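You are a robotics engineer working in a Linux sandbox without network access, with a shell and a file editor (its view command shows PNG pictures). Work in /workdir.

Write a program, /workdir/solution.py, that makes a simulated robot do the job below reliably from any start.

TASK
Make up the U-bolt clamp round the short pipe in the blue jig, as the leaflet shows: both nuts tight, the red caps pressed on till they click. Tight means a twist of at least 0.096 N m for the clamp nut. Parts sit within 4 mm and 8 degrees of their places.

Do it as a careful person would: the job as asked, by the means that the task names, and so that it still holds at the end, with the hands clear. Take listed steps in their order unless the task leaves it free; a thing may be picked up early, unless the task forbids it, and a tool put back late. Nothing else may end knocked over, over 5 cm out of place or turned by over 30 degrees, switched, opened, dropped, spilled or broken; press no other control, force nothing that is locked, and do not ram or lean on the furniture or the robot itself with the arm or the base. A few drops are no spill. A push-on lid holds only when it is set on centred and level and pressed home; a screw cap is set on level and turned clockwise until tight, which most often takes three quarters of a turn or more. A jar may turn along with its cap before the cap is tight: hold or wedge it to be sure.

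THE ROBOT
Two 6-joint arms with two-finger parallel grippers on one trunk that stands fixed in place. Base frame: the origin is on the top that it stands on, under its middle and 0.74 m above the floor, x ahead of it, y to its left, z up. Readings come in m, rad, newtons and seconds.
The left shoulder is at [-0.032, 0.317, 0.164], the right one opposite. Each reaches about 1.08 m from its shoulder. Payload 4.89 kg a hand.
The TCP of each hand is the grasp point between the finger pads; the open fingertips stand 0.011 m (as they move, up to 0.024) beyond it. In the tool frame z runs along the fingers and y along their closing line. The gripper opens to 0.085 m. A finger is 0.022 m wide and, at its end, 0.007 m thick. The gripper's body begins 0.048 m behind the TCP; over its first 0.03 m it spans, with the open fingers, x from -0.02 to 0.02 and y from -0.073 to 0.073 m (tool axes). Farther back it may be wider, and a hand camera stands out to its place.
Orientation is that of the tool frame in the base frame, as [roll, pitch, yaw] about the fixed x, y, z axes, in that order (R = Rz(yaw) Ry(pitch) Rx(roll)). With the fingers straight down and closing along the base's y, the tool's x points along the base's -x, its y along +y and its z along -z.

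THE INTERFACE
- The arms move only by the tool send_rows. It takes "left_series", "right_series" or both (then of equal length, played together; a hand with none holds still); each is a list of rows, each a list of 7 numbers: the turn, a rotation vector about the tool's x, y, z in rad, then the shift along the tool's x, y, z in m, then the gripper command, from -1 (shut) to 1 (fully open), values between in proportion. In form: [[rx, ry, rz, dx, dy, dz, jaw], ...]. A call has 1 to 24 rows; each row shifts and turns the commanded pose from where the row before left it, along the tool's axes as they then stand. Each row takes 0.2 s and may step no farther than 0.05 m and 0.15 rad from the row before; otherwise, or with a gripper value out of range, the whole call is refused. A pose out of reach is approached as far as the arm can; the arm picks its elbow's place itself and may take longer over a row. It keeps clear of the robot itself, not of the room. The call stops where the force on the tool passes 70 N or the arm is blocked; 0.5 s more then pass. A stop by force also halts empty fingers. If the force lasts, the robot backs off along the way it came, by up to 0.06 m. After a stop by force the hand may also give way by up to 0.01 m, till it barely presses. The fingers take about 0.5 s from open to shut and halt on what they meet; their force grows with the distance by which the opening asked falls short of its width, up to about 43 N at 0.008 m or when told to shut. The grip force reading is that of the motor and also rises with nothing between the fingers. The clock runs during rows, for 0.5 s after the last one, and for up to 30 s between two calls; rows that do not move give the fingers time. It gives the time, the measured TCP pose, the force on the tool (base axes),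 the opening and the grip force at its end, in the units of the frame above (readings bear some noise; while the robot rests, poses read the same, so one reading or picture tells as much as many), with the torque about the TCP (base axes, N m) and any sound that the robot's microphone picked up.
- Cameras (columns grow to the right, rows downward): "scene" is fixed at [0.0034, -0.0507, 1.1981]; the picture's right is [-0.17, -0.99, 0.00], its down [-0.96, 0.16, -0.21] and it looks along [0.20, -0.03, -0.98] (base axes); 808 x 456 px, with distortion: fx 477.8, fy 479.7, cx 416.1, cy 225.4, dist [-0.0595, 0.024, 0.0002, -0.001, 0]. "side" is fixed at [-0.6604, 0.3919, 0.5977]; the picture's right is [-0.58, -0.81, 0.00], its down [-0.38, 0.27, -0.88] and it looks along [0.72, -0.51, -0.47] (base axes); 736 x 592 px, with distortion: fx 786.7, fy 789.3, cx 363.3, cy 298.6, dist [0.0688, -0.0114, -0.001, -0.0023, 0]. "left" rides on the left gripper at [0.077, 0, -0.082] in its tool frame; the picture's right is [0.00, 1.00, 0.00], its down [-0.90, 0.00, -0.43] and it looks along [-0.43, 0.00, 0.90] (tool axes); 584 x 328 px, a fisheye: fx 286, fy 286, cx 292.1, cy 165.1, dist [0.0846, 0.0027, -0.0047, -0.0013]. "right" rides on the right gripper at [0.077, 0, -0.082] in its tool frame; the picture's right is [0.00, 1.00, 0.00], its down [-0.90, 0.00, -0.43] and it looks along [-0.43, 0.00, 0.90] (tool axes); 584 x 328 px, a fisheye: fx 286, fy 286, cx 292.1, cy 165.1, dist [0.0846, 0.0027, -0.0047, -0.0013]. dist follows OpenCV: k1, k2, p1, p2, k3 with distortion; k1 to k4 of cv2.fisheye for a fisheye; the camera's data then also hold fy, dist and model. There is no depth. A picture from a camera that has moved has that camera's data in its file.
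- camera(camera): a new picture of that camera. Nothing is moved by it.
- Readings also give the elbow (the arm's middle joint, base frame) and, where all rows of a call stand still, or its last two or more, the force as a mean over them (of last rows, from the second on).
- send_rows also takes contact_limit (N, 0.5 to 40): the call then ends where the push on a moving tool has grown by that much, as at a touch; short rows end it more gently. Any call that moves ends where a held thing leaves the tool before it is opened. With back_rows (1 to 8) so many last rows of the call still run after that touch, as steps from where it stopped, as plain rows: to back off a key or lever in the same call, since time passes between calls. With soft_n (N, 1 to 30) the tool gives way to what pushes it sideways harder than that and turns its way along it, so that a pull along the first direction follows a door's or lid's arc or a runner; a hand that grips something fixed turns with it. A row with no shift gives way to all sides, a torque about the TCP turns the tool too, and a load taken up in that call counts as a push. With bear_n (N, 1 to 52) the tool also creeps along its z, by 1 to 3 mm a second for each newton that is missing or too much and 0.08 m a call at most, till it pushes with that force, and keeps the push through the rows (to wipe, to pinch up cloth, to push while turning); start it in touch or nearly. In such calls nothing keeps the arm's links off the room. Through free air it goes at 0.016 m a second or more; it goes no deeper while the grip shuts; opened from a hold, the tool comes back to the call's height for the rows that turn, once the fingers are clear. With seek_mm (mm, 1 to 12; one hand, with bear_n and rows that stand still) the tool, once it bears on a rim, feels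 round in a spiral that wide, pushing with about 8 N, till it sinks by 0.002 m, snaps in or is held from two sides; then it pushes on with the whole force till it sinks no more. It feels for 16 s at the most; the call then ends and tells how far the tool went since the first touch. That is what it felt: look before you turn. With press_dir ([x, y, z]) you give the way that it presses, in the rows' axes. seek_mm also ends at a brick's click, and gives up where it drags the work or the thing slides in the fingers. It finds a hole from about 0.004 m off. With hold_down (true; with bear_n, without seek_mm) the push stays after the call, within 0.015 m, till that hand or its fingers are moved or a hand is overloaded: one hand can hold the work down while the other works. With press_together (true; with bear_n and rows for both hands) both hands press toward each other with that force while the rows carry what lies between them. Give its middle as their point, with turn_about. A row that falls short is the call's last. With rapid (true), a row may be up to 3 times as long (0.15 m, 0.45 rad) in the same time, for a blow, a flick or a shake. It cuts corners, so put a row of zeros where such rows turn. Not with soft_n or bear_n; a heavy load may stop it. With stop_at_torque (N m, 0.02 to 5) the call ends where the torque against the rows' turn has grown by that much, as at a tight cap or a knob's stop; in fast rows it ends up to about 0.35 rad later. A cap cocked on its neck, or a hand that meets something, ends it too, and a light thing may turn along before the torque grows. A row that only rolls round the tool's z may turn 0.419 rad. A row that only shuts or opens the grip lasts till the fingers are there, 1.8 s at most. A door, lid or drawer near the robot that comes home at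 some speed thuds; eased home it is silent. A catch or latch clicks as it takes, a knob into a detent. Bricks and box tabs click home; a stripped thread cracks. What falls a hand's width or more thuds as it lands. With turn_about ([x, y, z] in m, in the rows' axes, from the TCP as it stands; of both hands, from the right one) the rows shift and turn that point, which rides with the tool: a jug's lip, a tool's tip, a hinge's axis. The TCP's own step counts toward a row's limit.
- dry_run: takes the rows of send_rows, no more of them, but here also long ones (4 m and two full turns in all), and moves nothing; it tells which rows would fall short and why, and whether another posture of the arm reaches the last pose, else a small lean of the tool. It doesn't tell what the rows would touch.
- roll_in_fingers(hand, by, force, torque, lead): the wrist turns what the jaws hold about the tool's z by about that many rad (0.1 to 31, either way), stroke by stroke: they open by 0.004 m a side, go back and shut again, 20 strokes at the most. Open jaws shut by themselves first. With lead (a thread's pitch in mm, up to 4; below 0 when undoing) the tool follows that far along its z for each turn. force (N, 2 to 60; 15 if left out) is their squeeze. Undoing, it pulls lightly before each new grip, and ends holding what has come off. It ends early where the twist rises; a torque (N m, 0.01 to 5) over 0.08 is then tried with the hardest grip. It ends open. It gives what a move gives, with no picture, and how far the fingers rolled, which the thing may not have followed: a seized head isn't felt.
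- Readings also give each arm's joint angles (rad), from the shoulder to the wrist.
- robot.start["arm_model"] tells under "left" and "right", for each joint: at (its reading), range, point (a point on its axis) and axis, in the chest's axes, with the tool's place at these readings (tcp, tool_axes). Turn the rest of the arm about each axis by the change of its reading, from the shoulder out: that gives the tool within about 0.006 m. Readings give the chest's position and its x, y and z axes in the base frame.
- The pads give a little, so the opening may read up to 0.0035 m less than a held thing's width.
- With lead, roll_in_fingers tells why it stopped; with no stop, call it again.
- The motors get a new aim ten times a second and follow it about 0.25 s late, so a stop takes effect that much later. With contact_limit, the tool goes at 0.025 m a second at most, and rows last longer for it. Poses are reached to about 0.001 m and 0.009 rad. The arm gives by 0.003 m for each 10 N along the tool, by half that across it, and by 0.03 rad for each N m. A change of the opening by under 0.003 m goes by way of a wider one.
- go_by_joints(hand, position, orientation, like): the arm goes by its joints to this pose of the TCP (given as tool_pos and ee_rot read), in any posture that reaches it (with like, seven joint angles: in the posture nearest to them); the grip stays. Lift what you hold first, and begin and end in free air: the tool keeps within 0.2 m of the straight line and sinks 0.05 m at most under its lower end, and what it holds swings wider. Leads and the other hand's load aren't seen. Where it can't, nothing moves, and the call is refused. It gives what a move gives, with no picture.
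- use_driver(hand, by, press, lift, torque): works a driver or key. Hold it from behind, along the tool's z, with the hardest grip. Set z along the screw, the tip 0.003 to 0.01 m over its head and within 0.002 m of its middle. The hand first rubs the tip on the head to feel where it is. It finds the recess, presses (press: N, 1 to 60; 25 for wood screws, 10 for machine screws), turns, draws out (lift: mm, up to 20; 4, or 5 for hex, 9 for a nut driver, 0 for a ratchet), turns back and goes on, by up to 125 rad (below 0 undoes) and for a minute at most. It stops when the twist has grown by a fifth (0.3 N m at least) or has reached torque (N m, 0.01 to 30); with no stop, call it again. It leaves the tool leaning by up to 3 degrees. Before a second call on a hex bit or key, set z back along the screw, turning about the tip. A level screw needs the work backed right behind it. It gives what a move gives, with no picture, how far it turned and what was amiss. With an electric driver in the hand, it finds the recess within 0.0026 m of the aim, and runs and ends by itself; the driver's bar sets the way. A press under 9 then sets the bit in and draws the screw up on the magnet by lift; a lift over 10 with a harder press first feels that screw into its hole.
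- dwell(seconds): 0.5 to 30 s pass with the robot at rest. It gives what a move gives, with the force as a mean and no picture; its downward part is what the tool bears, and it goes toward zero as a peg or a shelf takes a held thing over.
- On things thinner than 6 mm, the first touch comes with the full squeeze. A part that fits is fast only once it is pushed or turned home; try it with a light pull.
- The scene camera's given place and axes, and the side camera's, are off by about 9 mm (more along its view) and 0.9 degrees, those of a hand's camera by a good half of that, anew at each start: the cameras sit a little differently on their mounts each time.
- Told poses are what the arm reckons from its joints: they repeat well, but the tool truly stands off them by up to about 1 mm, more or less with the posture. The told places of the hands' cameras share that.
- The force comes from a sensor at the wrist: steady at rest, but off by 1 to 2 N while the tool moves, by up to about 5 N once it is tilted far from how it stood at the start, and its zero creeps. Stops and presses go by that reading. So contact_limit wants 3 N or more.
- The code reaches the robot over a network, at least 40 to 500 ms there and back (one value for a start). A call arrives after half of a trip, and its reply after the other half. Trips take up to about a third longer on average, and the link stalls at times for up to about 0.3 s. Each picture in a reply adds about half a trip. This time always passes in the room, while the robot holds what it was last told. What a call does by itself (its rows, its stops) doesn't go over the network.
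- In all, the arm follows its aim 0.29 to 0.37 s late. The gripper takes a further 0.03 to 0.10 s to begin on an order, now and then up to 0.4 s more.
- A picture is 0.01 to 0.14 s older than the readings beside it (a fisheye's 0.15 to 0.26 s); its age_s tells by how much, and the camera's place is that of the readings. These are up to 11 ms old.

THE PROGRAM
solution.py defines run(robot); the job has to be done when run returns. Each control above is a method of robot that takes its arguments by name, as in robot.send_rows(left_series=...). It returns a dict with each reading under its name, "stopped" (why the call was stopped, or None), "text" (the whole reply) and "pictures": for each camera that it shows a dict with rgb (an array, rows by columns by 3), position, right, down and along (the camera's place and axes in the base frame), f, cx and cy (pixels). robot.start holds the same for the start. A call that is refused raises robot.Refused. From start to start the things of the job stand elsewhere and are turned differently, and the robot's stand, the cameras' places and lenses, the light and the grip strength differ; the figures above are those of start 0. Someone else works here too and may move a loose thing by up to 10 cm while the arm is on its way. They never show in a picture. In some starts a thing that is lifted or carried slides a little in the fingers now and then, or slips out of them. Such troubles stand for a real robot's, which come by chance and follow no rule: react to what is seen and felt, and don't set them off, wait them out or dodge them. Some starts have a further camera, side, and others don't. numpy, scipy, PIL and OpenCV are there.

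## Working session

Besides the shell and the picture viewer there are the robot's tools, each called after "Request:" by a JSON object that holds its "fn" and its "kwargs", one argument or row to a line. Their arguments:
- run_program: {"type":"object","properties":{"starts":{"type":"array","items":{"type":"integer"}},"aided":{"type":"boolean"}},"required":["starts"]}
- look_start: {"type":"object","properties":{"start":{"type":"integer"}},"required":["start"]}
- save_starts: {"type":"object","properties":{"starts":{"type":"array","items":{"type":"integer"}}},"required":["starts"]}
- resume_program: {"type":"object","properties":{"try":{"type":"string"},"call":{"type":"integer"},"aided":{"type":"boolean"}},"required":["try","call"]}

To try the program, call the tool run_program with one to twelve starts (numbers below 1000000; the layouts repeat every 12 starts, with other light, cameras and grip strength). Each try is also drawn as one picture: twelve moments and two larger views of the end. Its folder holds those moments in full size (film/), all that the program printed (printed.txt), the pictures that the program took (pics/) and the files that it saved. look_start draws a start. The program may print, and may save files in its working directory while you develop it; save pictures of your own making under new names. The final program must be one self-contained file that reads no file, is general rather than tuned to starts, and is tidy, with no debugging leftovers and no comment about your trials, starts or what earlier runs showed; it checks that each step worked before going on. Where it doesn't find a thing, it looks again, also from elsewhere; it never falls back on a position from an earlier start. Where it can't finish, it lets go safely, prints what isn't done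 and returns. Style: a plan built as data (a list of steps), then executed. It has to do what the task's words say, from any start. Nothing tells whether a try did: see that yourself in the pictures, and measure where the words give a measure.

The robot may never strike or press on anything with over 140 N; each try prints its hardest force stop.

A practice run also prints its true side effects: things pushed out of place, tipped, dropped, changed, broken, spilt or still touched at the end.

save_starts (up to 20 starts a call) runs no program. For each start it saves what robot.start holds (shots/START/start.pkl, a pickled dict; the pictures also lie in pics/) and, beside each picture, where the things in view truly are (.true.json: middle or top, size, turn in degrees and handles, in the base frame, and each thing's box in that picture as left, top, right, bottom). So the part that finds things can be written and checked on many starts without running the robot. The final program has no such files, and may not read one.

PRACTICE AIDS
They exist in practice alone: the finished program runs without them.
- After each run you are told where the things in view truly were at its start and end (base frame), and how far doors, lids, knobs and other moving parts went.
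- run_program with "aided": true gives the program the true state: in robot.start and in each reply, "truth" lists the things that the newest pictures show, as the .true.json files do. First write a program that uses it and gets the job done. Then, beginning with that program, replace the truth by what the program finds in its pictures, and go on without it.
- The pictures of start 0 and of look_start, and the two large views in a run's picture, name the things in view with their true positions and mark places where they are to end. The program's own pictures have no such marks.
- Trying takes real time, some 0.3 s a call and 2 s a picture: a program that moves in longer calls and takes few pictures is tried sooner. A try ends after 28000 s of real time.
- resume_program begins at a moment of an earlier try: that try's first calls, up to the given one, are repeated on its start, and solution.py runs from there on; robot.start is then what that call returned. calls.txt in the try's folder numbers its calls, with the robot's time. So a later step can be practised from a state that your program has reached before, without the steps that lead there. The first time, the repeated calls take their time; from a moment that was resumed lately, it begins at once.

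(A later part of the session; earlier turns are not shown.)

```bash
cd /workdir && ls && wc -l src/*.py && ls runs | tail -20
```

```text
build.py
dev
lst.py
old
pics
runs
shots
solution.py
src
start0
  120 src/a_geometry.py
  343 src/b_shapes.py
  297 src/c_vision.py
  232 src/d_motion.py
  204 src/e_arm.py
  222 src/f_bench.py
  263 src/g_handling.py
  279 src/h_task.py
 1960 total
047_start102
048_start101
049_start102
050_start101
050_start102
050_start60
050_start61
050_start62
050_start63
050_start64
050_start65
050_start66
050_start67
051_start68
051_start69
051_start70
051_start71
051_start72
051_start73
052_start69
```

```bash
cd /workdir && cat src/g_handling.py
```

```text
# ---------------------------------------------------------------- handling

HEADROOM, HOVER_HEIGHT, STAND_OFF, SQUEEZE = 0.026, 0.15, 0.045, 0.011
TILTS = PI / 32 * np.array([-8, -6, -4, -3, -2, 0, 2, 3, 4, 6, 8])
ASIDES = MM * np.array([-8, -6, -4, 0, 4, 6, 8])
BEND = frame(0.041 * Z)


@dataclass
class Grasp:
    """A way to take a thing.

    local is the tool's pose in the frame of the thing, once that is spun about its z. Unless the
    grasp is final, the thing is put down again in the pose rest, at some better place.
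    """
    thing: Thing
    hold: Hold
    spin: float
    local: np.ndarray
    rest: np.ndarray
    final: bool
    arm: Arm = None
    roomy: bool = True

    @property
    def tool(self):
        return self.thing.pose @ turned(Z, self.spin) @ self.local

    @property
    def width(self):
        return self.hold.span * MM

    @property
    def opening(self):
        return self.width + (0.017 if self.roomy else 0.008)

    @property
    def hover(self):
        return at_height(self.tool, max(HOVER_HEIGHT, self.tool[2, 3] + STAND_OFF + 0.03))

    def possible(self):
        arm, near = self.arm, moved(self.tool, STAND_OFF * Z)
        margins = (0.003, 0.018) if self.roomy else ()
        if not arm.can_descend(self.tool, self.opening, [self.thing], *margins):
            return False
        sight = Sight(arm, near, arm.screens(near, self.opening, backward(arm.hand, near)[0]))
        return sight.displays(self.thing, arm.bench.hiding(self.thing), 0.7)


def grasps(thing):
    """Ways to take a thing, each with its cost: tilted, off centre or shallow ones cost more.

    The dearest are those that only move a tumbled thing as it lies.
    """
    kind, better = thing.kind, thing.rest
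    for hold, spin, tilt, aside, as_it_lies in itertools.product(
            kind.holds, turns(kind.folds), TILTS, ASIDES,
            {False, not (thing.upright or thing.fallen)}):
        local, makeshift = hold.tool(tilt, aside), hold is not kind.holds[0]
        final = not makeshift and (kind is UBOLT or not (tilt or aside))
        pose = thing.pose @ turned(Z, spin)
        rest = moved(pose, -thing.centre * (1, 1, 0)) if as_it_lies else better
        tools = np.array([pose] + [rest] * (not final)) @ local
        if tools[0, 2, 2] < -0.65 and tools[-1, 2, 2] < -0.5 and abs(tools[0, 2, 1]) < 0.6:
            half = hold.span * MM / 2
            tips = carry(tools, corners((-0.011, 0.011), (-half, half), [fingertip(2 * half)]))
            short = max(0, *(tips[..., 2].min(1) - 0.5 * MM) / tools[:, 2, 2])
            if short < (hold.depth - hold.least) * MM:
                cost = (70 * (not final) + 40 * makeshift + 80 * as_it_lies + 20 * tilt ** 2
                        + 40 * tools[0, 2, 2] + 800 * abs(aside) + 4000 * short)
                yield cost, Grasp(thing, hold, spin, local @ frame(-short * Z), rest, final)


def choose_grasp(bench, step):
    """The cheapest possible grasp of a part for this step, unlike any that has failed."""
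    options = []
    for thing in bench.known(step.kind):
        for (cost, grasp), arm in itertools.product(grasps(thing), bench.arms):
            tool = grasp.tool
            stretch = max(length(tool[:3, 3] - arm_root(arm.hand)) - 0.5, 0)
            cost += arm.effort(tool)[0] + 25 * stretch
            if np.isfinite(cost):
                options += [(cost + 12 * (not roomy), replace(grasp, arm=arm, roomy=roomy))
                            for roomy in (True, False)]
    for _, grasp in sorted(options, key=lambda option: option[0]):
        if (grasp.possible() and (not grasp.final or seats(grasp.arm, step, grasp.local))
                and grasp.arm.may_descend(grasp.hover, grasp.tool, grasp.opening)):
            return grasp
    for thing in bench.known(step.kind):
        bench.forget(thing)
    raise Setback(f'neither hand can get at the {step.kind.name}')


def seats(arm, step, hold):
    """The poses of the step's seat that the arm can reach with this hold, the nearest first."""
    poses = [arm.jig @ step.seat @ turned(Z, yaw) for yaw in turns(2)]
    work = [*arm.bench.known(JIG), *arm.bench.mounted.values()]
    poses = [pose for pose in poses if arm.can_descend(pose @ hold, step.kind.width + 0.012, work)]
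    return sorted(poses, key=lambda pose: arm.effort(pose @ hold)[0])


def pick_up(grasp):
    arm, thing, bench = grasp.arm, grasp.thing, grasp.arm.bench
    with bench.venture(grasp.tool):
        come_down(grasp)
        close_on(grasp)
    bench.things.remove(thing)
    arm.grasp, arm.load = grasp, Thing(thing.kind, thing.pose @ turned(Z, grasp.spin))
    arm.grip = inverse(at_height(grasp.tool, arm.tool[2, 3])) @ arm.load.pose
    arm.glide(moved(arm.aim, 0.02 * Z), 0.006)
    arm.rise(carrying(arm, arm.load.pose)[2, 3])


def come_down(grasp):
    """Bring the open fingers down round a thing, looking twice on the way."""
    arm, thing, bench = grasp.arm, grasp.thing, grasp.arm.bench
    arm.opening = grasp.opening
    arm.travel(grasp.hover)
    for _ in range(2):
        bench.review(arm.look())
        if thing not in bench.things:
            raise Setback(f'the {thing.kind.name} is not where it was seen')
        near = moved(grasp.tool, STAND_OFF * Z)
        if not arm.may_follow(straight(arm.aim, near, 0.01) + straight(near, grasp.tool, 0.01)):
            raise Setback(f'the {thing.kind.name} lies too near the robot for this grasp')
        if arm.feel(near, 5):
            raise Setback(f'something is in the way to the {thing.kind.name}')
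    arm.settle(moved(grasp.tool, (STAND_OFF - 0.005) * Z))
    bench.views = []
    if arm.feel(grasp.tool) and arm.tool[2, 3] > grasp.tool[2, 3] + 0.002:
        raise Setback(f'the fingers met something over the {thing.kind.name}')


def close_on(grasp):
    """Grip a thing; to get hold of a flat one, the fingertips must bear on the bench."""
    arm, flat = grasp.arm, grasp.thing.centre[2] < 0.003
    if flat:
        arm.glide(moved(arm.aim, -0.0045 * Z), 0.002)
    arm.jaws(grasp.width - (0.004 if flat else SQUEEZE))
    if not -0.003 < arm.read('opening') - grasp.width < 0.002:
        arm.bench.forget(grasp.thing)
        raise Setback(f'the fingers did not close squarely on the {grasp.thing.kind.name}')


def carrying(arm, pose, headroom=HEADROOM):
    """The tool's pose that holds the load over this pose, so much higher than the work."""
    lift = arm.bench.top + headroom - arm.load.kind.underside(pose)
    return moved(pose, lift * Z) @ inverse(arm.grip)


def lower(arm, pose):
    """Feel the load straight down to the pose; returns how far above it the load has stopped.

    Where it rubs on the way, the hand goes on from where that has pushed it to.
    """
    force, pace = (7, 0.003) if arm.load.kind.large else (3, 0.0015)
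    left = (arm.tool @ arm.grip - pose)[2, 3]
    for _ in range(8):
        arm.feel(moved(arm.aim, -(left + 0.004) * Z), force, pace)
        before, left = left, (arm.tool @ arm.grip - pose)[2, 3]
        if left < 0.003 or before - left < 0.5 * MM or pose[2, 3] + left > arm.bench.top - 0.004:
            break
    return left


def measure_grip(arm, view, felt=False):
    """See how the load sits in the fingers now.

    A picture does not tell how far off the load is. Unless that has just been felt, a small
    shift is taken to be across the fingers, and a large one to be a slide along them.
    """
    kind, held = arm.load.kind, np.array(arm.grasp.hold.point) * MM
    shifts = [x * X for x in (0, 1.5, -1.5, -3)]
    shifts += [z * Z for z in range(4, 25 if kind.large else 9, 3)]
    starts = [view.tool @ frame(shift * MM) @ arm.grip for shift in shifts]
    if arm.load.fallen:
        starts += [view.tool @ moved(arm.grip @ frame(held), turn=swing * Y) @ frame(-held)
                   for swing in np.arange(-0.8, 0.81, 0.08)]
    slack = [0.003, 0.0003, 0, 0, 0.04 * kind.large, 0.03 * (kind is UBOLT)]
    pose, backing = best_fit(view, kind.shape, starts, slack, axes=view.tool[:3, :3])
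    if backing > 0.33:
        grip = inverse(view.tool) @ pose
        shift, ray = carry(grip, held) - [carry(arm.grip, held), arm.mount[:3, 3]]
        across, along = (ray * shift[axis] / ray[axis] for axis in (2, 0))
        slid = not felt and (shift - across)[0] > 1.8 * MM
        arm.grip = moved(grip, -(along if slid else across))


def measure_studs(arm, view):
    """How the U-bolt's tips stand off their place, as a motion.

    The loose U-bolt has some play in the jig, and the tight clamp can roll about the pipe.
    """
    upright = arm.jig @ BEND
    starts, slack = around(upright, 0.0012), [0.001, 0.002, 0, 0, 0, 0.02]
    if arm.load.kind is CAP:
        starts = [upright @ turned(X, roll) for roll in np.linspace(-0.1, 0.1, 9)]
        slack = [0.001, 0, 0, 0.04, 0, 0.02]
    screens = arm.load.kind.shape.solids_at(view.tool @ arm.grip)
    screens += [solid for thing in arm.bench.mounted.values() if thing.kind in (NUT, CAP)
                for solid in thing.solids]
    pose, backing = best_fit(view, STUD_TIPS, starts, slack, screens, reaches=(3, 2, 1.5))
    return pose @ inverse(upright) if backing > 0.4 else np.eye(4)


def free_place(arm):
    """A clear place on the bench where the load can be put down, and taken again properly."""
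    bench, kind, start = arm.bench, arm.load.kind, arm.load.centre
    rest, spots = arm.grasp.rest, bench.grid(0.025)
    lying = Thing(kind, rest)
    if lying.tipping:
        lying.pose = kind.resting()
        rest = moved(rest, (carry(lying.pose - rest, -kind.radius * X)[0], 0, 0))
    room = solid_distances(spots + 0.004 * Z, bench.solids()).min(1)
    needed = length(carry(lying.pose, kind.shape.vertices)[:, :2]).max() + 0.012
    spots = spots[(room > needed) & (spots[:, 0] > 0.1)]
    again = [grasp.tool for _, grasp in sorted(grasps(lying), key=lambda option: option[0])[:2]]
    opening = min(kind.width + 0.025, FULLY_OPEN)
    fits = functools.partial(arm.can_descend, opening=opening, gap=0.01, berth=0.018)
    for spot in sorted(spots, key=lambda spot: length(spot - bench.middle) + length(spot - start)):
        places = np.array([frame(spot, yaw * Z) for yaw in turns(12)])
        tools = places @ rest @ inverse(arm.grip)
        for row in arm.effort(tools).argsort():
            pose, tool = places[row] @ rest, tools[row]
            if (bench.misgiving(tool) < 0.02 and fits(tool) and any(map(fits, places[row] @ again))
                    and arm.may_descend(carrying(arm, pose), tool, arm.opening)):
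                return pose
    raise Setback(f'there is no free place for the {kind.name}')


def put_down(arm, pose):
    bench, thing = arm.bench, Thing(arm.load.kind, pose)
    with bench.venture(pose @ inverse(arm.grip)):
        arm.travel(carrying(arm, pose))
        if arm.load.upright:
            measure_grip(arm, arm.look())
        arm.feel(moved(pose, 0.012 * Z) @ inverse(arm.grip))
        lower(arm, pose)
    if thing.tipping:
        bench.lose(thing, thing.centre)
    else:
        bench.things.append(thing)
    bench.failed.clear()
    arm.release(arm.grasp.width + 0.012)
    arm.rise(HOVER_HEIGHT)


def fetch(bench, step):
    """Get the step's part into a hand, upright; an awkward one goes by way of a free place."""
    kind = step.kind
    for _ in range(12):
        arm = next((arm for arm in bench.arms if arm.load), None)
        if arm and arm.grasp.final:
            return arm
        if arm:
            put_down(arm, free_place(arm))
        elif bench.search(LOOSE, lambda: bench.known(kind), bench.last_seen.get(kind)):
            pick_up(choose_grasp(bench, step))
        else:
            raise bench.relent([kind])
    raise Setback(f'the {kind.name} could not be taken upright')
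```

```bash
cd /workdir && cat src/h_task.py
```

```text
# ---------------------------------------------------------------- the job

ATTEMPTS = 10
PITCH = 1.75 * MM
NUT_HOME, NUT_HEIGHT, CAP_TOP = 0.0745, 0.01, 0.1026
SNUG, TIGHT = 0.07, 0.18
POKES = MM * np.array([0 * X, 0 * X, X, -X, Y, -Y, 2 * X, -2 * X])


@dataclass(eq=False)
class Step:
    """One step of the job, with the place (mm) and the turn of its part in the jig's frame."""
    name: str
    action: object
    kind: Kind = None
    place: tuple = (0, 0, 0)
    yaw: float = 0.0

    @property
    def seat(self):
        return frame(np.array(self.place) * MM, self.yaw * Z)


def find_jig(bench, step):
    for arm in bench.arms:
        if not arm.parked:
            arm.rise(OVERVIEW_HEIGHT)
    if all(arm.jig is None for arm in bench.arms):
        bench.things = bench.known(LEAFLET)
    if not bench.search(FIXTURES, lambda: not any(map(bench.missing, FIXTURES)),
                        bench.middle + 0.15 * X, height=OVERVIEW_HEIGHT):
        raise bench.relent(list(filter(bench.missing, FIXTURES)))
    for arm in sorted(bench.arms, key=lambda arm: arm.parked):
        if arm.jig is None:
            for view in bench.calibrate(arm):
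                bench.review(view)


def find_parts(bench, step):
    bench.search(LOOSE, lambda: not any(map(bench.missing, LOOSE)))
    absent = [kind for kind in LOOSE if kind.holds and bench.missing(kind)]
    if absent:
        raise bench.relent(absent)


def mount(bench, step):
    if step not in bench.mounted:
        arm = fetch(bench, step)
        bench.working_on = step.place
        insert(arm, step)
    return inspect(bench, step)


def lay_pipe(bench, step):
    """Mount the pipe, and slide it along its bed till it is seen to lie in the middle."""
    hold = PIPE.holds[0].tool()
    for _ in range(4):
        seen = mount(bench, step)
        arm = bench.working_arm
        seat = nearest_seat(arm, step, hold)
        off = (inverse(seat) @ seen)[0, 3]
        if abs(off) < 1.4 * MM:
            return
        tool = seat @ frame(min(off, 0) * X) @ hold
        arm.opening = PIPE.width + 0.012
        arm.travel(at_height(tool, HOVER_HEIGHT))
        arm.settle(at_height(tool, STUD_HEIGHT + 0.03))
        if arm.feel(tool):
            raise Setback('the fingers do not go down beside the pipe')
        arm.jaws(PIPE.width - 0.004)
        arm.settle(moved(arm.tool, -off * seat[:3, 0]))
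        arm.release(PIPE.width + 0.012)
        arm.rise(HOVER_HEIGHT)
    raise Setback('the pipe does not stay in the middle')


def insert(arm, step):
    """Line the load up by sight and feel it down onto its seat; try a little aside if it balks."""
    bench, kind, felt = arm.bench, step.kind, False
    for poke in POKES:
        seat = nearest_seat(arm, step, inverse(arm.grip))
        arm.travel(carrying(arm, seat) @ frame(0.03 * Y * (kind in (PIPE, SADDLE))))
        view = arm.look()
        measure_grip(arm, view, felt)
        aim = moved(line_up(arm, view, seat), poke)
        arm.glide(carrying(arm, aim))
        arm.settle(carrying(arm, aim, 0.008))
        left = lower(arm, aim)
        if left < 0.0045:
            bench.mounted[step] = Thing(kind, aim)
            arm.release(kind.width + 0.012)
            arm.rise(HOVER_HEIGHT)
            return
        excess = aim[2, 3] + left - bench.top
        felt = excess > 1.5 * MM
        if felt:
            arm.grip = moved(arm.grip, -excess * arm.tool[2, :3])
        arm.rise(carrying(arm, aim)[2, 3])
    arm.grasp.final = kind is UBOLT
    raise Setback(f'the {kind.name} does not go down onto its seat')


def line_up(arm, view, seat):
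    """Where to aim the load. The pipe is held by one end and rocks toward the other as it lands."""
    aim = seat if arm.load.kind is UBOLT else measure_studs(arm, view) @ seat
    if arm.load.kind is PIPE:
        return aim @ frame(((inverse(aim) @ seat)[0, 3] - 1.5 * MM) * X)
    return aim


def nearest_seat(arm, step, hold):
    for seat in seats(arm, step, hold):
        return seat
    raise Setback(f'the {arm.hand} hand cannot reach the place of the {step.kind.name}')


def inspect(bench, step):
    """Look, from several sides if need be, whether the part lies on its seat; returns its pose."""
    arm, thing, kind = bench.working_arm, bench.mounted[step], step.kind
    slack = [0.002, 0.002, 0.001 * (kind is not PIPE), 0, 0, 0.05 * (kind.folds != ROUND)]
    starts, weights = around(thing.pose, 0.0015), X + Y + Z
    if kind is PIPE:
        starts, weights = [thing.pose @ frame(x * MM * X) for x in range(-12, 13, 3)], Y
    arm.opening = FULLY_OPEN
    for tool in sorted(bench.jig_lookouts(arm), key=lambda tool: arm.effort(tool)[0]):
        arm.travel(tool)
        view, screens = arm.look(), bench.solids(thing)
        pose, backing = best_fit(view, kind.shape, starts, slack, screens, reaches=(3, 2, 1.5))
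        off = (inverse(thing.pose) @ pose)[:3, 3] * weights
        if backing > 0.42 and view.coloured(kind, pose, screens) and length(off) < 0.004:
            return pose
    del bench.mounted[step]
    bench.lose(thing, thing.centre)
    raise Setback(f'the {kind.name} does not lie on its seat')


def stand_over(bench, step, opening):
    """Bring the empty hand over the step's stud; returns the arm and its pose there."""
    arm = bench.working_arm
    tool = at_height(nearest_seat(arm, step, step.kind.holds[0].tool()) @ DOWN, HOVER_HEIGHT)
    arm.opening = opening
    arm.travel(tool)
    return arm, tool


def screw(bench, step, angle, torque):
    """Turn a nut by the angle, or till it resists. Returns whether it stood fast."""
    arm, tool = stand_over(bench, step, NUT.width + 0.012)
    reach = fingertip(NUT.width)
    working = at_height(tool, NUT_HOME + 0.0015 + PITCH * angle / (2 * PI) + reach)
    arm.settle(at_height(tool, STUD_HEIGHT + 0.003 + reach))
    if arm.feel(working) and arm.tool[2, 3] > working[2, 3] + 0.002:
        raise Setback('the fingers do not go down beside the nut')
    rolled, resisted = arm.roll(angle, torque, PITCH)
    if arm.read('opening') < NUT.width + 0.006:
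        raise Setback('there is no nut between the fingers')
    if resisted:
        arm.glide(at_height(arm.aim, NUT_HOME + NUT_HEIGHT + 0.004 + reach))
        arm.jaws(NUT.width - 0.0045)
        if arm.read('opening') > NUT.width - 0.0025:
            raise Setback('the nut binds before it is down')
        arm.jaws(NUT.width + 0.012)
        bench.mounted[step].pose = at_height(bench.mounted[step].pose, NUT_HOME)
    arm.rise(HOVER_HEIGHT)
    return resisted and rolled < 0.5


def run_down(bench, step):
    for angle, nut in itertools.product((16, 15), bench.mounted):
        if nut.kind is NUT:
            screw(bench, nut, angle, SNUG)


def tighten(bench, step):
    """Turn the nuts by turns, so that the saddle stays level, till neither gives any more."""
    for _ in range(6):
        if all([screw(bench, nut, 4, TIGHT) for nut in bench.mounted if nut.kind is NUT]):
            return
    raise Setback('the nuts do not come tight')


def press_cap(bench, step):
    """Press on the cap with the shut fingertips till its click is heard."""
    top, bench.working_on = CAP_TOP + fingertip(MM), step.place
    for force in (9, 16, 25):
        arm, tool = stand_over(bench, step, MM)
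        arm.settle(at_height(tool, top + 0.01))
        arm.feel(at_height(tool, top - 0.006), 3, 0.0015)
        arm.press(force)
        if step.place in bench.clicked:
            return
    raise Setback('the cap does not click')


def set_upright(bench, step):
    """The clamp can roll in the jig: nudge it to and fro between the open fingers, ever less."""
    arm, tool = stand_over(bench, step, FULLY_OPEN)
    astride = at_height(tool, CAP_TOP - 0.008 + fingertip(FULLY_OPEN))
    arm.settle(moved(astride, 0.016 * Z))
    if arm.feel(astride):
        raise Setback('the fingers do not go down beside the caps')
    for sway in (11, -10.2, 9.4, -8.6, 7.8, 0):
        arm.glide(astride @ frame(sway * MM * Y), 0.002)
    arm.rise(HOVER_HEIGHT)
    view = arm.look()
    for seat in (arm.jig @ done.seat for done in bench.mounted if done.kind is CAP):
        cap = bench.match(view, Thing(CAP, seat), ())
        if cap.support < 0.4 or abs((inverse(seat) @ cap.pose)[1, 3]) > 0.0025:
            raise Setback('the clamp does not stand upright')


def stand_back(bench, step):
    for arm in bench.arms:
        arm.park()
    if not all(arm.parked for arm in bench.arms):
        raise Setback('a hand is not clear')


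PLAN = [
    Step('find the jig', find_jig),
    Step('find the parts', find_parts),
    Step('stand the U-bolt in the jig', mount, UBOLT, (0, 0, 7)),
    Step('lay the pipe between its legs', lay_pipe, PIPE, (0, 0, 20.5)),
    Step('put the saddle over the legs', mount, SADDLE, (0, 0, 55), PI / 2),
    Step('put on the left washer', mount, WASHER, (0, 28, 71.5)),
    Step('put on the right washer', mount, WASHER, (0, -28, 71.5)),
    Step('put on the left nut', mount, NUT, (0, 28, 85)),
    Step('put on the right nut', mount, NUT, (0, -28, 85)),
    Step('run both nuts down', run_down),
    Step('tighten both nuts', tighten),
    Step('put on the left cap', mount, CAP, (0, 28, 88)),
    Step('put on the right cap', mount, CAP, (0, -28, 88)),
    Step('press the left cap till it clicks', press_cap, CAP, (0, 28, 88)),
    Step('press the right cap till it clicks', press_cap, CAP, (0, -28, 88)),
    Step('set the clamp upright', set_upright, CAP, (0, 0, 88)),
    Step('clear the hands', stand_back),
]


def back_off(bench):
    """Let go of whatever is not properly held, and draw the hands up out of the work."""
    for arm in bench.arms:
        if arm.load:
            arm.withdraw(carrying(arm, arm.aim @ arm.grip)[2, 3])
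        elif arm.aim[2, 3] < HOVER_HEIGHT:
            arm.release(arm.read('opening') + 0.008 * (arm.read('grasp_force') > 3))
            arm.withdraw(HOVER_HEIGHT)


def give_up(bench, step):
    """Put back what is in a hand, and clear the hands."""
    for arm in bench.arms:
        if arm.load:
            put_down(arm, arm.load.pose)
    stand_back(bench, step)


def carry_out(bench, step):
    for attempt in range(ATTEMPTS):
        try:
            if attempt:
                back_off(bench)
            step.action(bench, step)
            return True
        except Setback as setback:
            print(f'{step.name}: {setback}')
    return False


def run(robot):
    bench = Bench(robot)
    for done, step in enumerate(PLAN):
        if not carry_out(bench, step):
            carry_out(bench, Step('let go', give_up))
            print('Not done: ' + '; '.join(step.name for step in PLAN[done:-1] or [step]))
            return
    print('The clamp is made up: both nuts are tight and both caps have clicked.')
```

```bash
cd /workdir && cat src/d_motion.py src/e_arm.py
```

```text
# ---------------------------------------------------------------- the arms

HANDS = {'right': -1, 'left': 1}
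DOWN = turned(X, PI)
JOINT_LOW = np.array([-1.5, -1.6, 0.2, -1.1, 0.5, -2.98])
JOINT_HIGH = np.array([2.45, 1.9, 2.75, 4.7, 2.64, 2.98])
JOINT_COST = np.array([1, 1, 0.8, 0.5, 0.5, 0.25])
PARKED = {'left': np.array([1.75, 0.03, 0.45, 0.48, PI / 2, 0.5]),
          'right': np.array([2.3, 0.0, 0.45, 0.45, PI / 2, 0.5])}
UPPER_ARM, FOREARM, WRIST_SIDE, WRIST_LINK, HAND_LENGTH = 0.425, 0.392, 0.134, 0.1, 0.242
FULLY_OPEN = 0.085
RANDOM = np.random.default_rng(0)

# Capsules of an arm: foot, shoulder, upper arm, elbow, forearm and three wrist links.
LINK_RADII = np.array([0.082, 0.066, 0.058, 0.06, 0.042, 0.042, 0.042, 0.042])
LINK_BALLS = [0, 4, 9, 4, 12, 6, 5, 5]
# How far the wrist's housings stand out of their capsules.
HOUSINGS = np.array([0, 0, 0, 0, 0, 0.025, 0.012, 0.012])
# Capsules of the camera mast between the arms: start, end, radius.
MAST = np.array([[0, 0, 0, 0, 0, 0.035, 0.052],
                 [0, 0, 0.1, -0.1, 0, 0.5, 0.02],
                 [-0.07, 0.012, 0.1, 0.064, 0.012, 0.1, 0.018],
                 [-0.07, -0.012, 0.1, 0.064, -0.012, 0.1, 0.018],
                 [-0.1, 0, 0.5, -0.2, 0, 0.9, 0.035],
                 [-0.24, 0, 0.9, -0.1, 0, 0.9, 0.08]])
FEET = np.array([[0, 0, 0], [0.06, -0.42, 0], [0.06, 0.42, 0]])


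def arm_root(hand):
    return np.array([0.06, 0.42 * HANDS[hand], 0.164])


def arm_axes(hand, swing):
    """The level directions along the arm's plane and across it."""
    cos, sin, side = np.cos(swing), np.sin(swing), HANDS[hand]
    return cos * X - side * sin * Y, -sin * X - side * cos * Y


def forward(hand, joints):
    """Tool poses, and the starts and ends of the links' capsules, for rows of joint angles."""
    swing, lift, bend, nod, lean, roll = np.atleast_2d(joints).T[..., None]
    out, across = arm_axes(hand, swing)
    root = arm_root(hand) + 0 * out
    upper = UPPER_ARM * (np.sin(lift) * out + np.cos(lift) * Z)
    elbow = root + 0.007 * across + upper
    wrist = elbow + FOREARM * (np.sin(lift + bend) * out + np.cos(lift + bend) * Z)
    knuckle = wrist + (WRIST_SIDE - 0.007) * across
    pitch = lift + bend - nod
    link = np.cos(pitch) * out - np.sin(pitch) * Z
    head = knuckle + WRIST_LINK * link
    z = np.cos(lean) * across - np.sin(lean) * (np.sin(pitch) * out + np.cos(pitch) * Z)
    x = HANDS[hand] * np.sin(roll) * np.cross(z, link) - np.cos(roll) * link
    tools = np.tile(np.eye(4), (len(out), 1, 1))
    tools[:, :3] = np.stack([x, np.cross(z, x), z, head + HAND_LENGTH * z], -1)
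    starts = [root - 0.16 * Z, root, root + 0.138 * across, elbow, elbow,
              wrist - 0.02 * across, knuckle - 0.015 * link, head - 0.02 * z]
    ends = [root - 0.07 * Z, root + 0.158 * across, root + 0.138 * across + upper,
            elbow + 0.145 * across, wrist, knuckle, head + 0.01 * link, head + 0.1 * z]
    return tools, np.stack(starts, 1), np.stack(ends, 1)


def backward(hand, tools):
    """Joint angles for tool poses, with the elbow up; rows of NaN where there are none."""
    tools = np.reshape(tools, (-1, 4, 4))
    x, z = tools[:, :3, 0], tools[:, :3, 2]
    head = tools[:, :3, 3] - HAND_LENGTH * z - arm_root(hand)
    with np.errstate(invalid='ignore'):
        swing = (np.arctan2(-HANDS[hand] * head[:, 1], head[:, 0])
                 - np.arcsin(WRIST_SIDE / length(head[:, :2])))
        out, across = arm_axes(hand, swing[:, None])
        lean = np.arccos((z * across).sum(1))
        pitch = np.arctan2(-(z * out).sum(1), -z[:, 2])
        link = np.cos(pitch)[:, None] * out - np.sin(pitch)[:, None] * Z
        knuckle = head - WRIST_LINK * link
        far, high = (knuckle * out).sum(1), knuckle[:, 2]
        bend = np.arccos((far ** 2 + high ** 2 - UPPER_ARM ** 2 - FOREARM ** 2)
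                         / (2 * UPPER_ARM * FOREARM))
    lift = np.arctan2(far, high) - np.arctan2(FOREARM * np.sin(bend),
                                              UPPER_ARM + FOREARM * np.cos(bend))
    roll = np.arctan2(HANDS[hand] * (x * np.cross(z, link)).sum(1), -(x * link).sum(1))
    joints = np.stack([swing, lift, bend, lift + bend - pitch, lean, roll], 1)
    joints[~((joints > JOINT_LOW) & (joints < JOINT_HIGH)).all(1)] = np.nan
    return joints


def fingertip(opening):
    """How far the fingertips stand beyond the TCP; they swing on parallel links."""
    return np.sqrt(0.057 ** 2 - (opening / 2 - 0.0063) ** 2) - 0.033


def hand_balls(opening):
    """Balls (x, y, z, radius) in the tool's frame that cover the gripper and its camera."""
    half, tip = opening / 2, fingertip(opening)
    balls = [(0, 0, -0.11, 0.04), (0.05, 0, -0.11, 0.016), (0.083, 0, -0.094, 0.024)]
    for side in (-1, 1):
        balls += [(x, side * (half + 0.0035), tip - back, 0.0045)
                  for x in (-0.0075, 0, 0.0075) for back in (0.0045, 0.012)]
        for x in (-0.005, 0.005):
            balls += [(x, side * (half + 0.007), tip - 0.024, 0.008),
                      (x, side * (half + 0.012), tip - 0.04, 0.013),
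                      (2.4 * x, side * (half + 0.017), tip - 0.046, 0.009),
                      (x, side * (0.5 * half + 0.033), tip - 0.06, 0.016),
                      (x, side * (0.25 * half + 0.047), -0.07, 0.017)]
        balls.append((0, side * 0.02, -0.076, 0.028))
    return np.array(balls)


def fingers_shape(opening):
    """The fingers as they stand in the hand camera's way."""
    half, tip = opening / 2 / MM, fingertip(opening) / MM
    shape = Shape()
    for s in (-1, 1):
        shape.solid(np.vstack([corners((-12, 12), (s * half, s * (half + 9)), [tip + 1]),
                               corners((-12, 12), (s * half, s * (half + 20)), [tip - 38])]))
        shape.solid(np.vstack([corners((-20, 20), (s * half, s * (half + 32)), [tip - 37]),
                               corners((-20, 20), (s * 8, s * 75), [-70])]))
    return shape


def arm_capsules(hand, joints):
    _, starts, ends = forward(hand, joints)
    return np.column_stack([starts[0], ends[0], LINK_RADII])


def capsule_solids(capsules):
    shape = Shape()
    for capsule in capsules / MM:
        shape.rod(capsule[:3], capsule[3:6], 0.92 * capsule[6], 8)
    return shape.solids


@dataclass
class Space:
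    """What an arm keeps clear of: things by the gap, the robot and the room by the berth."""
    hand: str
    balls: np.ndarray
    capsules: np.ndarray
    room: list
    things: list
    gap: float
    berth: float

    def margins(self, joints):
        """The room to spare at each row of joint angles, from each obstacle."""
        tools, starts, ends = forward(self.hand, joints)
        link = np.repeat(np.arange(8), LINK_BALLS)
        share = np.concatenate([np.linspace(0, 1, count) for count in LINK_BALLS])[:, None]
        in_hand = carry(tools, self.balls[:, :3])
        points = np.hstack([starts[:, link] * (1 - share) + ends[:, link] * share, in_hand])
        radii = np.concatenate([LINK_RADII[link], self.balls[:, 3]])[:, None]
        housings = np.append(HOUSINGS[link], 0 * self.balls[:, 3])[:, None]
        wrist = sum(LINK_BALLS[:5])
        others = segment_distance(points, self.capsules[:, :3], self.capsules[:, 3:6])
        own = segment_distance(points[:, wrist:], starts[:, :3], ends[:, :3])
        spare = [others - self.capsules[:, 6] - radii - self.berth,
                 own - LINK_RADII[:3] - radii[wrist:] - 0.017,
                 solid_distances(points, self.room) - radii - housings - self.berth,
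                 solid_distances(points[:, wrist:], self.things) - radii[wrist:] - self.gap]
        return np.hstack([part.min(1) for part in spare])

    def clearance(self, joints):
        """The least margin at each row of joint angles; below zero where the arm cannot be."""
        joints = np.atleast_2d(joints)
        result = np.full(len(joints), -1.0)
        rows = np.flatnonzero(~np.isnan(joints).any(1))
        for first in range(0, len(rows), 200):
            result[rows[first:first + 200]] = self.margins(joints[rows[first:first + 200]]).min(1)
        return result

    def clearance_at(self, tools):
        return self.clearance(backward(self.hand, tools))

    def passable(self, start, end, least):
        count = int(np.abs((end - start) * JOINT_COST).sum() / 0.025) + 2
        way = np.linspace(start, end, count)
        return all((self.margins(part) >= least).all() for part in (way[::8], way))

    def route(self, start, goal, rounds):
        """Joint angles to pass through, from two random trees grown till they meet."""
        least = np.minimum(0, self.margins([start, goal]).min(0) - MM)
        if self.passable(start, goal, least):
            return [start, goal]
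        low, high = np.minimum(start, goal), np.maximum(start, goal)
        trees = [[start]], [[goal]]
        vias = [backward(self.hand, moved(tool, rise * Z))[0]
                for rise in (0.03, 0.06, 0.15) for tool in forward(self.hand, [start, goal])[0]]
        for spread in np.linspace(0.3, 1.2, rounds):
            via = RANDOM.uniform(low - spread, high + spread)
            via[3:5] = np.array([via[1] + via[2], PI / 2]) + RANDOM.normal(0, 0.1 * spread, 2)
            vias.append(np.clip(via, JOINT_LOW, JOINT_HIGH))
        vias = np.array(vias)[self.clearance(vias) > 0]
        detours = length((vias - start) * JOINT_COST) + length((vias - goal) * JOINT_COST)
        for via in vias[detours.argsort()]:
            joined = []
            for tree in trees:
                nearest = sorted(tree, key=lambda way: length((way[-1] - via) * JOINT_COST))
                way = next((w for w in nearest[:3] if self.passable(w[-1], via, least)), None)
                if way:
                    tree.append(way + [via])
                    joined.append(way)
            if len(joined) == 2:
                return self.shortened(joined[0] + [via] + joined[1][::-1], least)
        return None

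    def shortened(self, way, least):
        for skip in range(len(way) - 1, 1, -1):
            if self.passable(way[0], way[skip], least):
                return way[:1] + self.shortened(way[skip:], least)
        return way[:1] + self.shortened(way[1:], least) if len(way) > 1 else way


def poses_along(hand, way):
    """Tool poses, one for each row, that take the arm through these joint angles."""
    poses = []
    for start, end in zip(way, way[1:]):
        fine = forward(hand, np.linspace(start, end, 21))[0]
        steps = np.array([difference(a, b) for a, b in zip(fine, fine[1:])])
        count = int((20 * length(steps) / [0.04, 0.135]).max()) + 1
        poses += list(forward(hand, np.linspace(start, end, count + 1)[1:])[0])
        poses.append(poses[-1])
    return poses


def rows_between(start, poses, opening):
    jaw = float(np.clip(2 * opening / FULLY_OPEN - 1, -1, 1))
    rows = []
    for before, after in zip([start] + poses, poses):
        shift, turn = difference(np.eye(4), inverse(before) @ after)
        rows.append([*turn.tolist(), *shift.tolist(), jaw])
    return rows


# ---------------------------------------------------------------- driving an arm

CLICKS = 'click', 'snap'


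class Arm:
    """One arm: its readings, its moves, its camera and what it holds."""

    def __init__(self, bench, hand):
        self.bench, self.hand = bench, hand
        self.aim, self.opening = self.tool, FULLY_OPEN
        self.lens = self.picture()
        self.mount = self.told_mount = inverse(self.tool) @ self.camera_pose(self.lens)
        self.jig = self.load = self.grasp = self.grip = None

    def read(self, name):
        return self.bench.readings[f'{self.hand}_{name}']

    @property
    def tool(self):
        turn = Rotation.from_euler('xyz', self.read('ee_rot')).as_rotvec()
        return frame(self.read('tool_pos'), turn)

    @property
    def joints(self):
        return np.delete(self.read('joint angles'), 2)

    @property
    def other(self):
        return next(arm for arm in self.bench.arms if arm is not self)

    @property
    def parked(self):
        return np.abs(self.joints - PARKED[self.hand]).max() < 0.15

    def effort(self, tools):
        """How much moving it takes to get to each of these poses; those that failed cost more."""
        way = np.abs((backward(self.hand, tools) - self.joints) * JOINT_COST).sum(1)
        return way + (0 if self.other.parked else 3) + 60 * self.bench.misgiving(tools)

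    def can_descend(self, tool, opening, without=(), gap=0.5 * MM, berth=0.007):
        """Whether the hand can come straight down to this pose, past all but these things."""
        joints = backward(self.hand, [moved(tool, rise * Z) for rise in np.linspace(0, 0.125, 6)])
        if np.isnan(joints).any():
            return False
        things = self.bench.solids(*without) + [beyond(-Z, 0.0035 + gap)]
        space = replace(self.bench.space(self, opening), balls=hand_balls(opening),
                        things=things, gap=gap, berth=berth)
        return space.clearance(joints).min() > 0

    def may_descend(self, hover, tool, opening):
        """Whether the robot itself would let the hand go down from the one pose to the other."""
        self.other.park()
        self.jaws(opening)
        way = next(self.ways_to(backward(self.hand, hover)[0]), None)
        return way and self.may_follow(way + [tool @ frame(0.004 * Z)])

    def may_follow(self, poses):
        rows = self.rows(poses[:-2:len(poses) // 22 + 1] + poses[-2:])
        return 'fall short' not in self.call('dry_run', **rows)['text']

    def call(self, control, **arguments):
        try:
            reply = getattr(self.bench.robot, control)(**arguments)
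        except self.bench.robot.Refused as refusal:
            self.aim = self.tool
            raise Setback(f'the robot refused a move: {refusal}') from refusal
        self.bench.readings.update(reply)
        if any(word in str(reply.get('heard')) for word in CLICKS):
            self.bench.clicked.add(self.bench.working_on)
        return reply

    def rows(self, poses):
        return {f'{self.hand}_series': rows_between(self.aim, poses, self.opening)}

    def send(self, poses, **options):
        """Go through the poses. Returns whether a guarded move ended at a touch."""
        for first in range(0, len(poses), 24):
            part = poses[first:first + 24]
            reply = self.call('send_rows', **self.rows(part), **options)
            short = length(difference(part[-1], self.tool)[0]) > 0.012 and 'bear_n' not in options
            astray = reply['stopped'] or 'bear_n' in options or 'out of reach' in reply['text']
            self.aim = self.tool if astray or short else part[-1]
            self.check_load()
            if reply['stopped'] and 'as much as was asked' in reply['stopped']:
                return True
            if reply['stopped'] or short:
                raise Setback(reply['stopped'] or f'the {self.hand} arm fell short')
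        return False

    def check_load(self):
        if self.load and self.read('opening') < 0.4 * self.grasp.width + 0.6 * self.opening:
            thing, self.load = self.load, None
            self.bench.lose(thing, self.tool[:3, 3])
            raise Setback(f'the {thing.kind.name} slipped out of the fingers')

    def glide(self, goal, step=0.025):
        self.send(straight(self.aim, goal, step) + [goal])

    def feel(self, goal, force=4, step=0.004):
        """Move straight and slowly; returns whether something was touched on the way."""
        return self.send(straight(self.aim, goal, step) + [goal], contact_limit=force)

    def settle(self, goal):
        """Go to the goal, then take out what is left of the error."""
        self.glide(goal)
        for _ in range(3):
            error = difference(self.tool, goal)[0]
            if length(error * (1, 1, 0.5)) < 0.45 * MM:
                break
            self.glide(moved(self.aim, error - 0.3 * MM * unit(error)))
        self.aim = goal
        if length(difference(self.tool, goal)[0]) > 0.002:
            self.aim = self.tool
            raise Setback(f'the {self.hand} arm fell short')

    def rise(self, height):
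        self.glide(moved(self.aim, max(height - self.aim[2, 3], 0) * Z))

    def withdraw(self, height):
        """Rise out of the work, aslant if the robot stands in its own way."""
        for goal in around(at_height(self.aim, max(height, self.aim[2, 3])), 0.03):
            if self.may_follow(straight(self.aim, goal, 0.01)):
                self.glide(goal, 0.01)
                return

    def jaws(self, opening):
        self.opening = opening
        self.send([self.aim])

    def release(self, opening):
        self.load = None
        self.jaws(min(opening, FULLY_OPEN))

    def press(self, force):
        """Bear on what the fingers touch, and draw back."""
        self.send([self.aim] * 8, bear_n=force)
        self.glide(moved(self.aim, 0.03 * Z))
        self.aim = self.tool

    def roll(self, angle, torque, pitch):
        """Screw on what is between the fingers. Returns how far, and whether it met the torque."""
        reply = self.call('roll_in_fingers', hand=self.hand, by=angle, torque=torque,
                          lead=pitch / MM)
        self.aim = self.tool
        return reply['fingers rolled'], 'torque asked for' in (reply['stopped'] or '')

    def ways_to(self, goal):
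        """Ways to these joint angles: with the usual berth, then a wide one, then a narrow one."""
        opening = max(self.opening, self.read('opening'))
        space = self.bench.space(self, opening, self.other.joints)
        for berth, rounds in ((space.berth, 150), (0.055, 150), (0.012, 600)):
            route = replace(space, berth=berth).route(self.joints, goal, rounds)
            if route:
                yield poses_along(self.hand, route)

    def follow(self, goal):
        way = None
        for way in self.ways_to(goal):
            if len(way) < 6 or self.may_follow(way):
                break
        if not way:
            raise Setback(f'the {self.hand} arm has no clear way')
        self.send(way)
        self.aim = self.tool

    def park(self):
        if not self.parked:
            self.follow(PARKED[self.hand])

    def travel(self, tool):
        self.other.park()
        with self.bench.venture(tool):
            self.follow(backward(self.hand, tool)[0])

    def picture(self):
        return self.bench.robot.camera(camera=self.hand)['pictures'][self.hand]

    @staticmethod
    def camera_pose(picture):
        axes = np.column_stack([picture['right'], picture['down'], picture['along']])
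        return frame(picture['position'], Rotation.from_matrix(axes).as_rotvec())

    def screens(self, tool, opening, joints):
        """The parts of the robot that may stand in this camera's way."""
        own = capsule_solids(arm_capsules(self.hand, joints)[:3])
        return fingers_shape(opening).solids_at(tool) + own + STANDING[self.other.hand]

    def look(self):
        picture, tool = self.picture(), self.tool
        tool[:3, :3] = (self.camera_pose(picture) @ inverse(self.told_mount))[:3, :3]
        screens = self.screens(tool, self.read('opening'), self.joints)
        return View(self, tool, screens, picture['rgb'])


STANDING = {hand: capsule_solids(np.vstack([MAST[:4], arm_capsules(hand, joints)[:3]]))
            for hand, joints in PARKED.items()}


def over(place, height, yaw, tilt=0.0):
    """A tool pose with the fingers down, tilted about their closing line."""
    return frame((place[0], place[1], height), yaw * Z) @ DOWN @ turned(Y, tilt)
```

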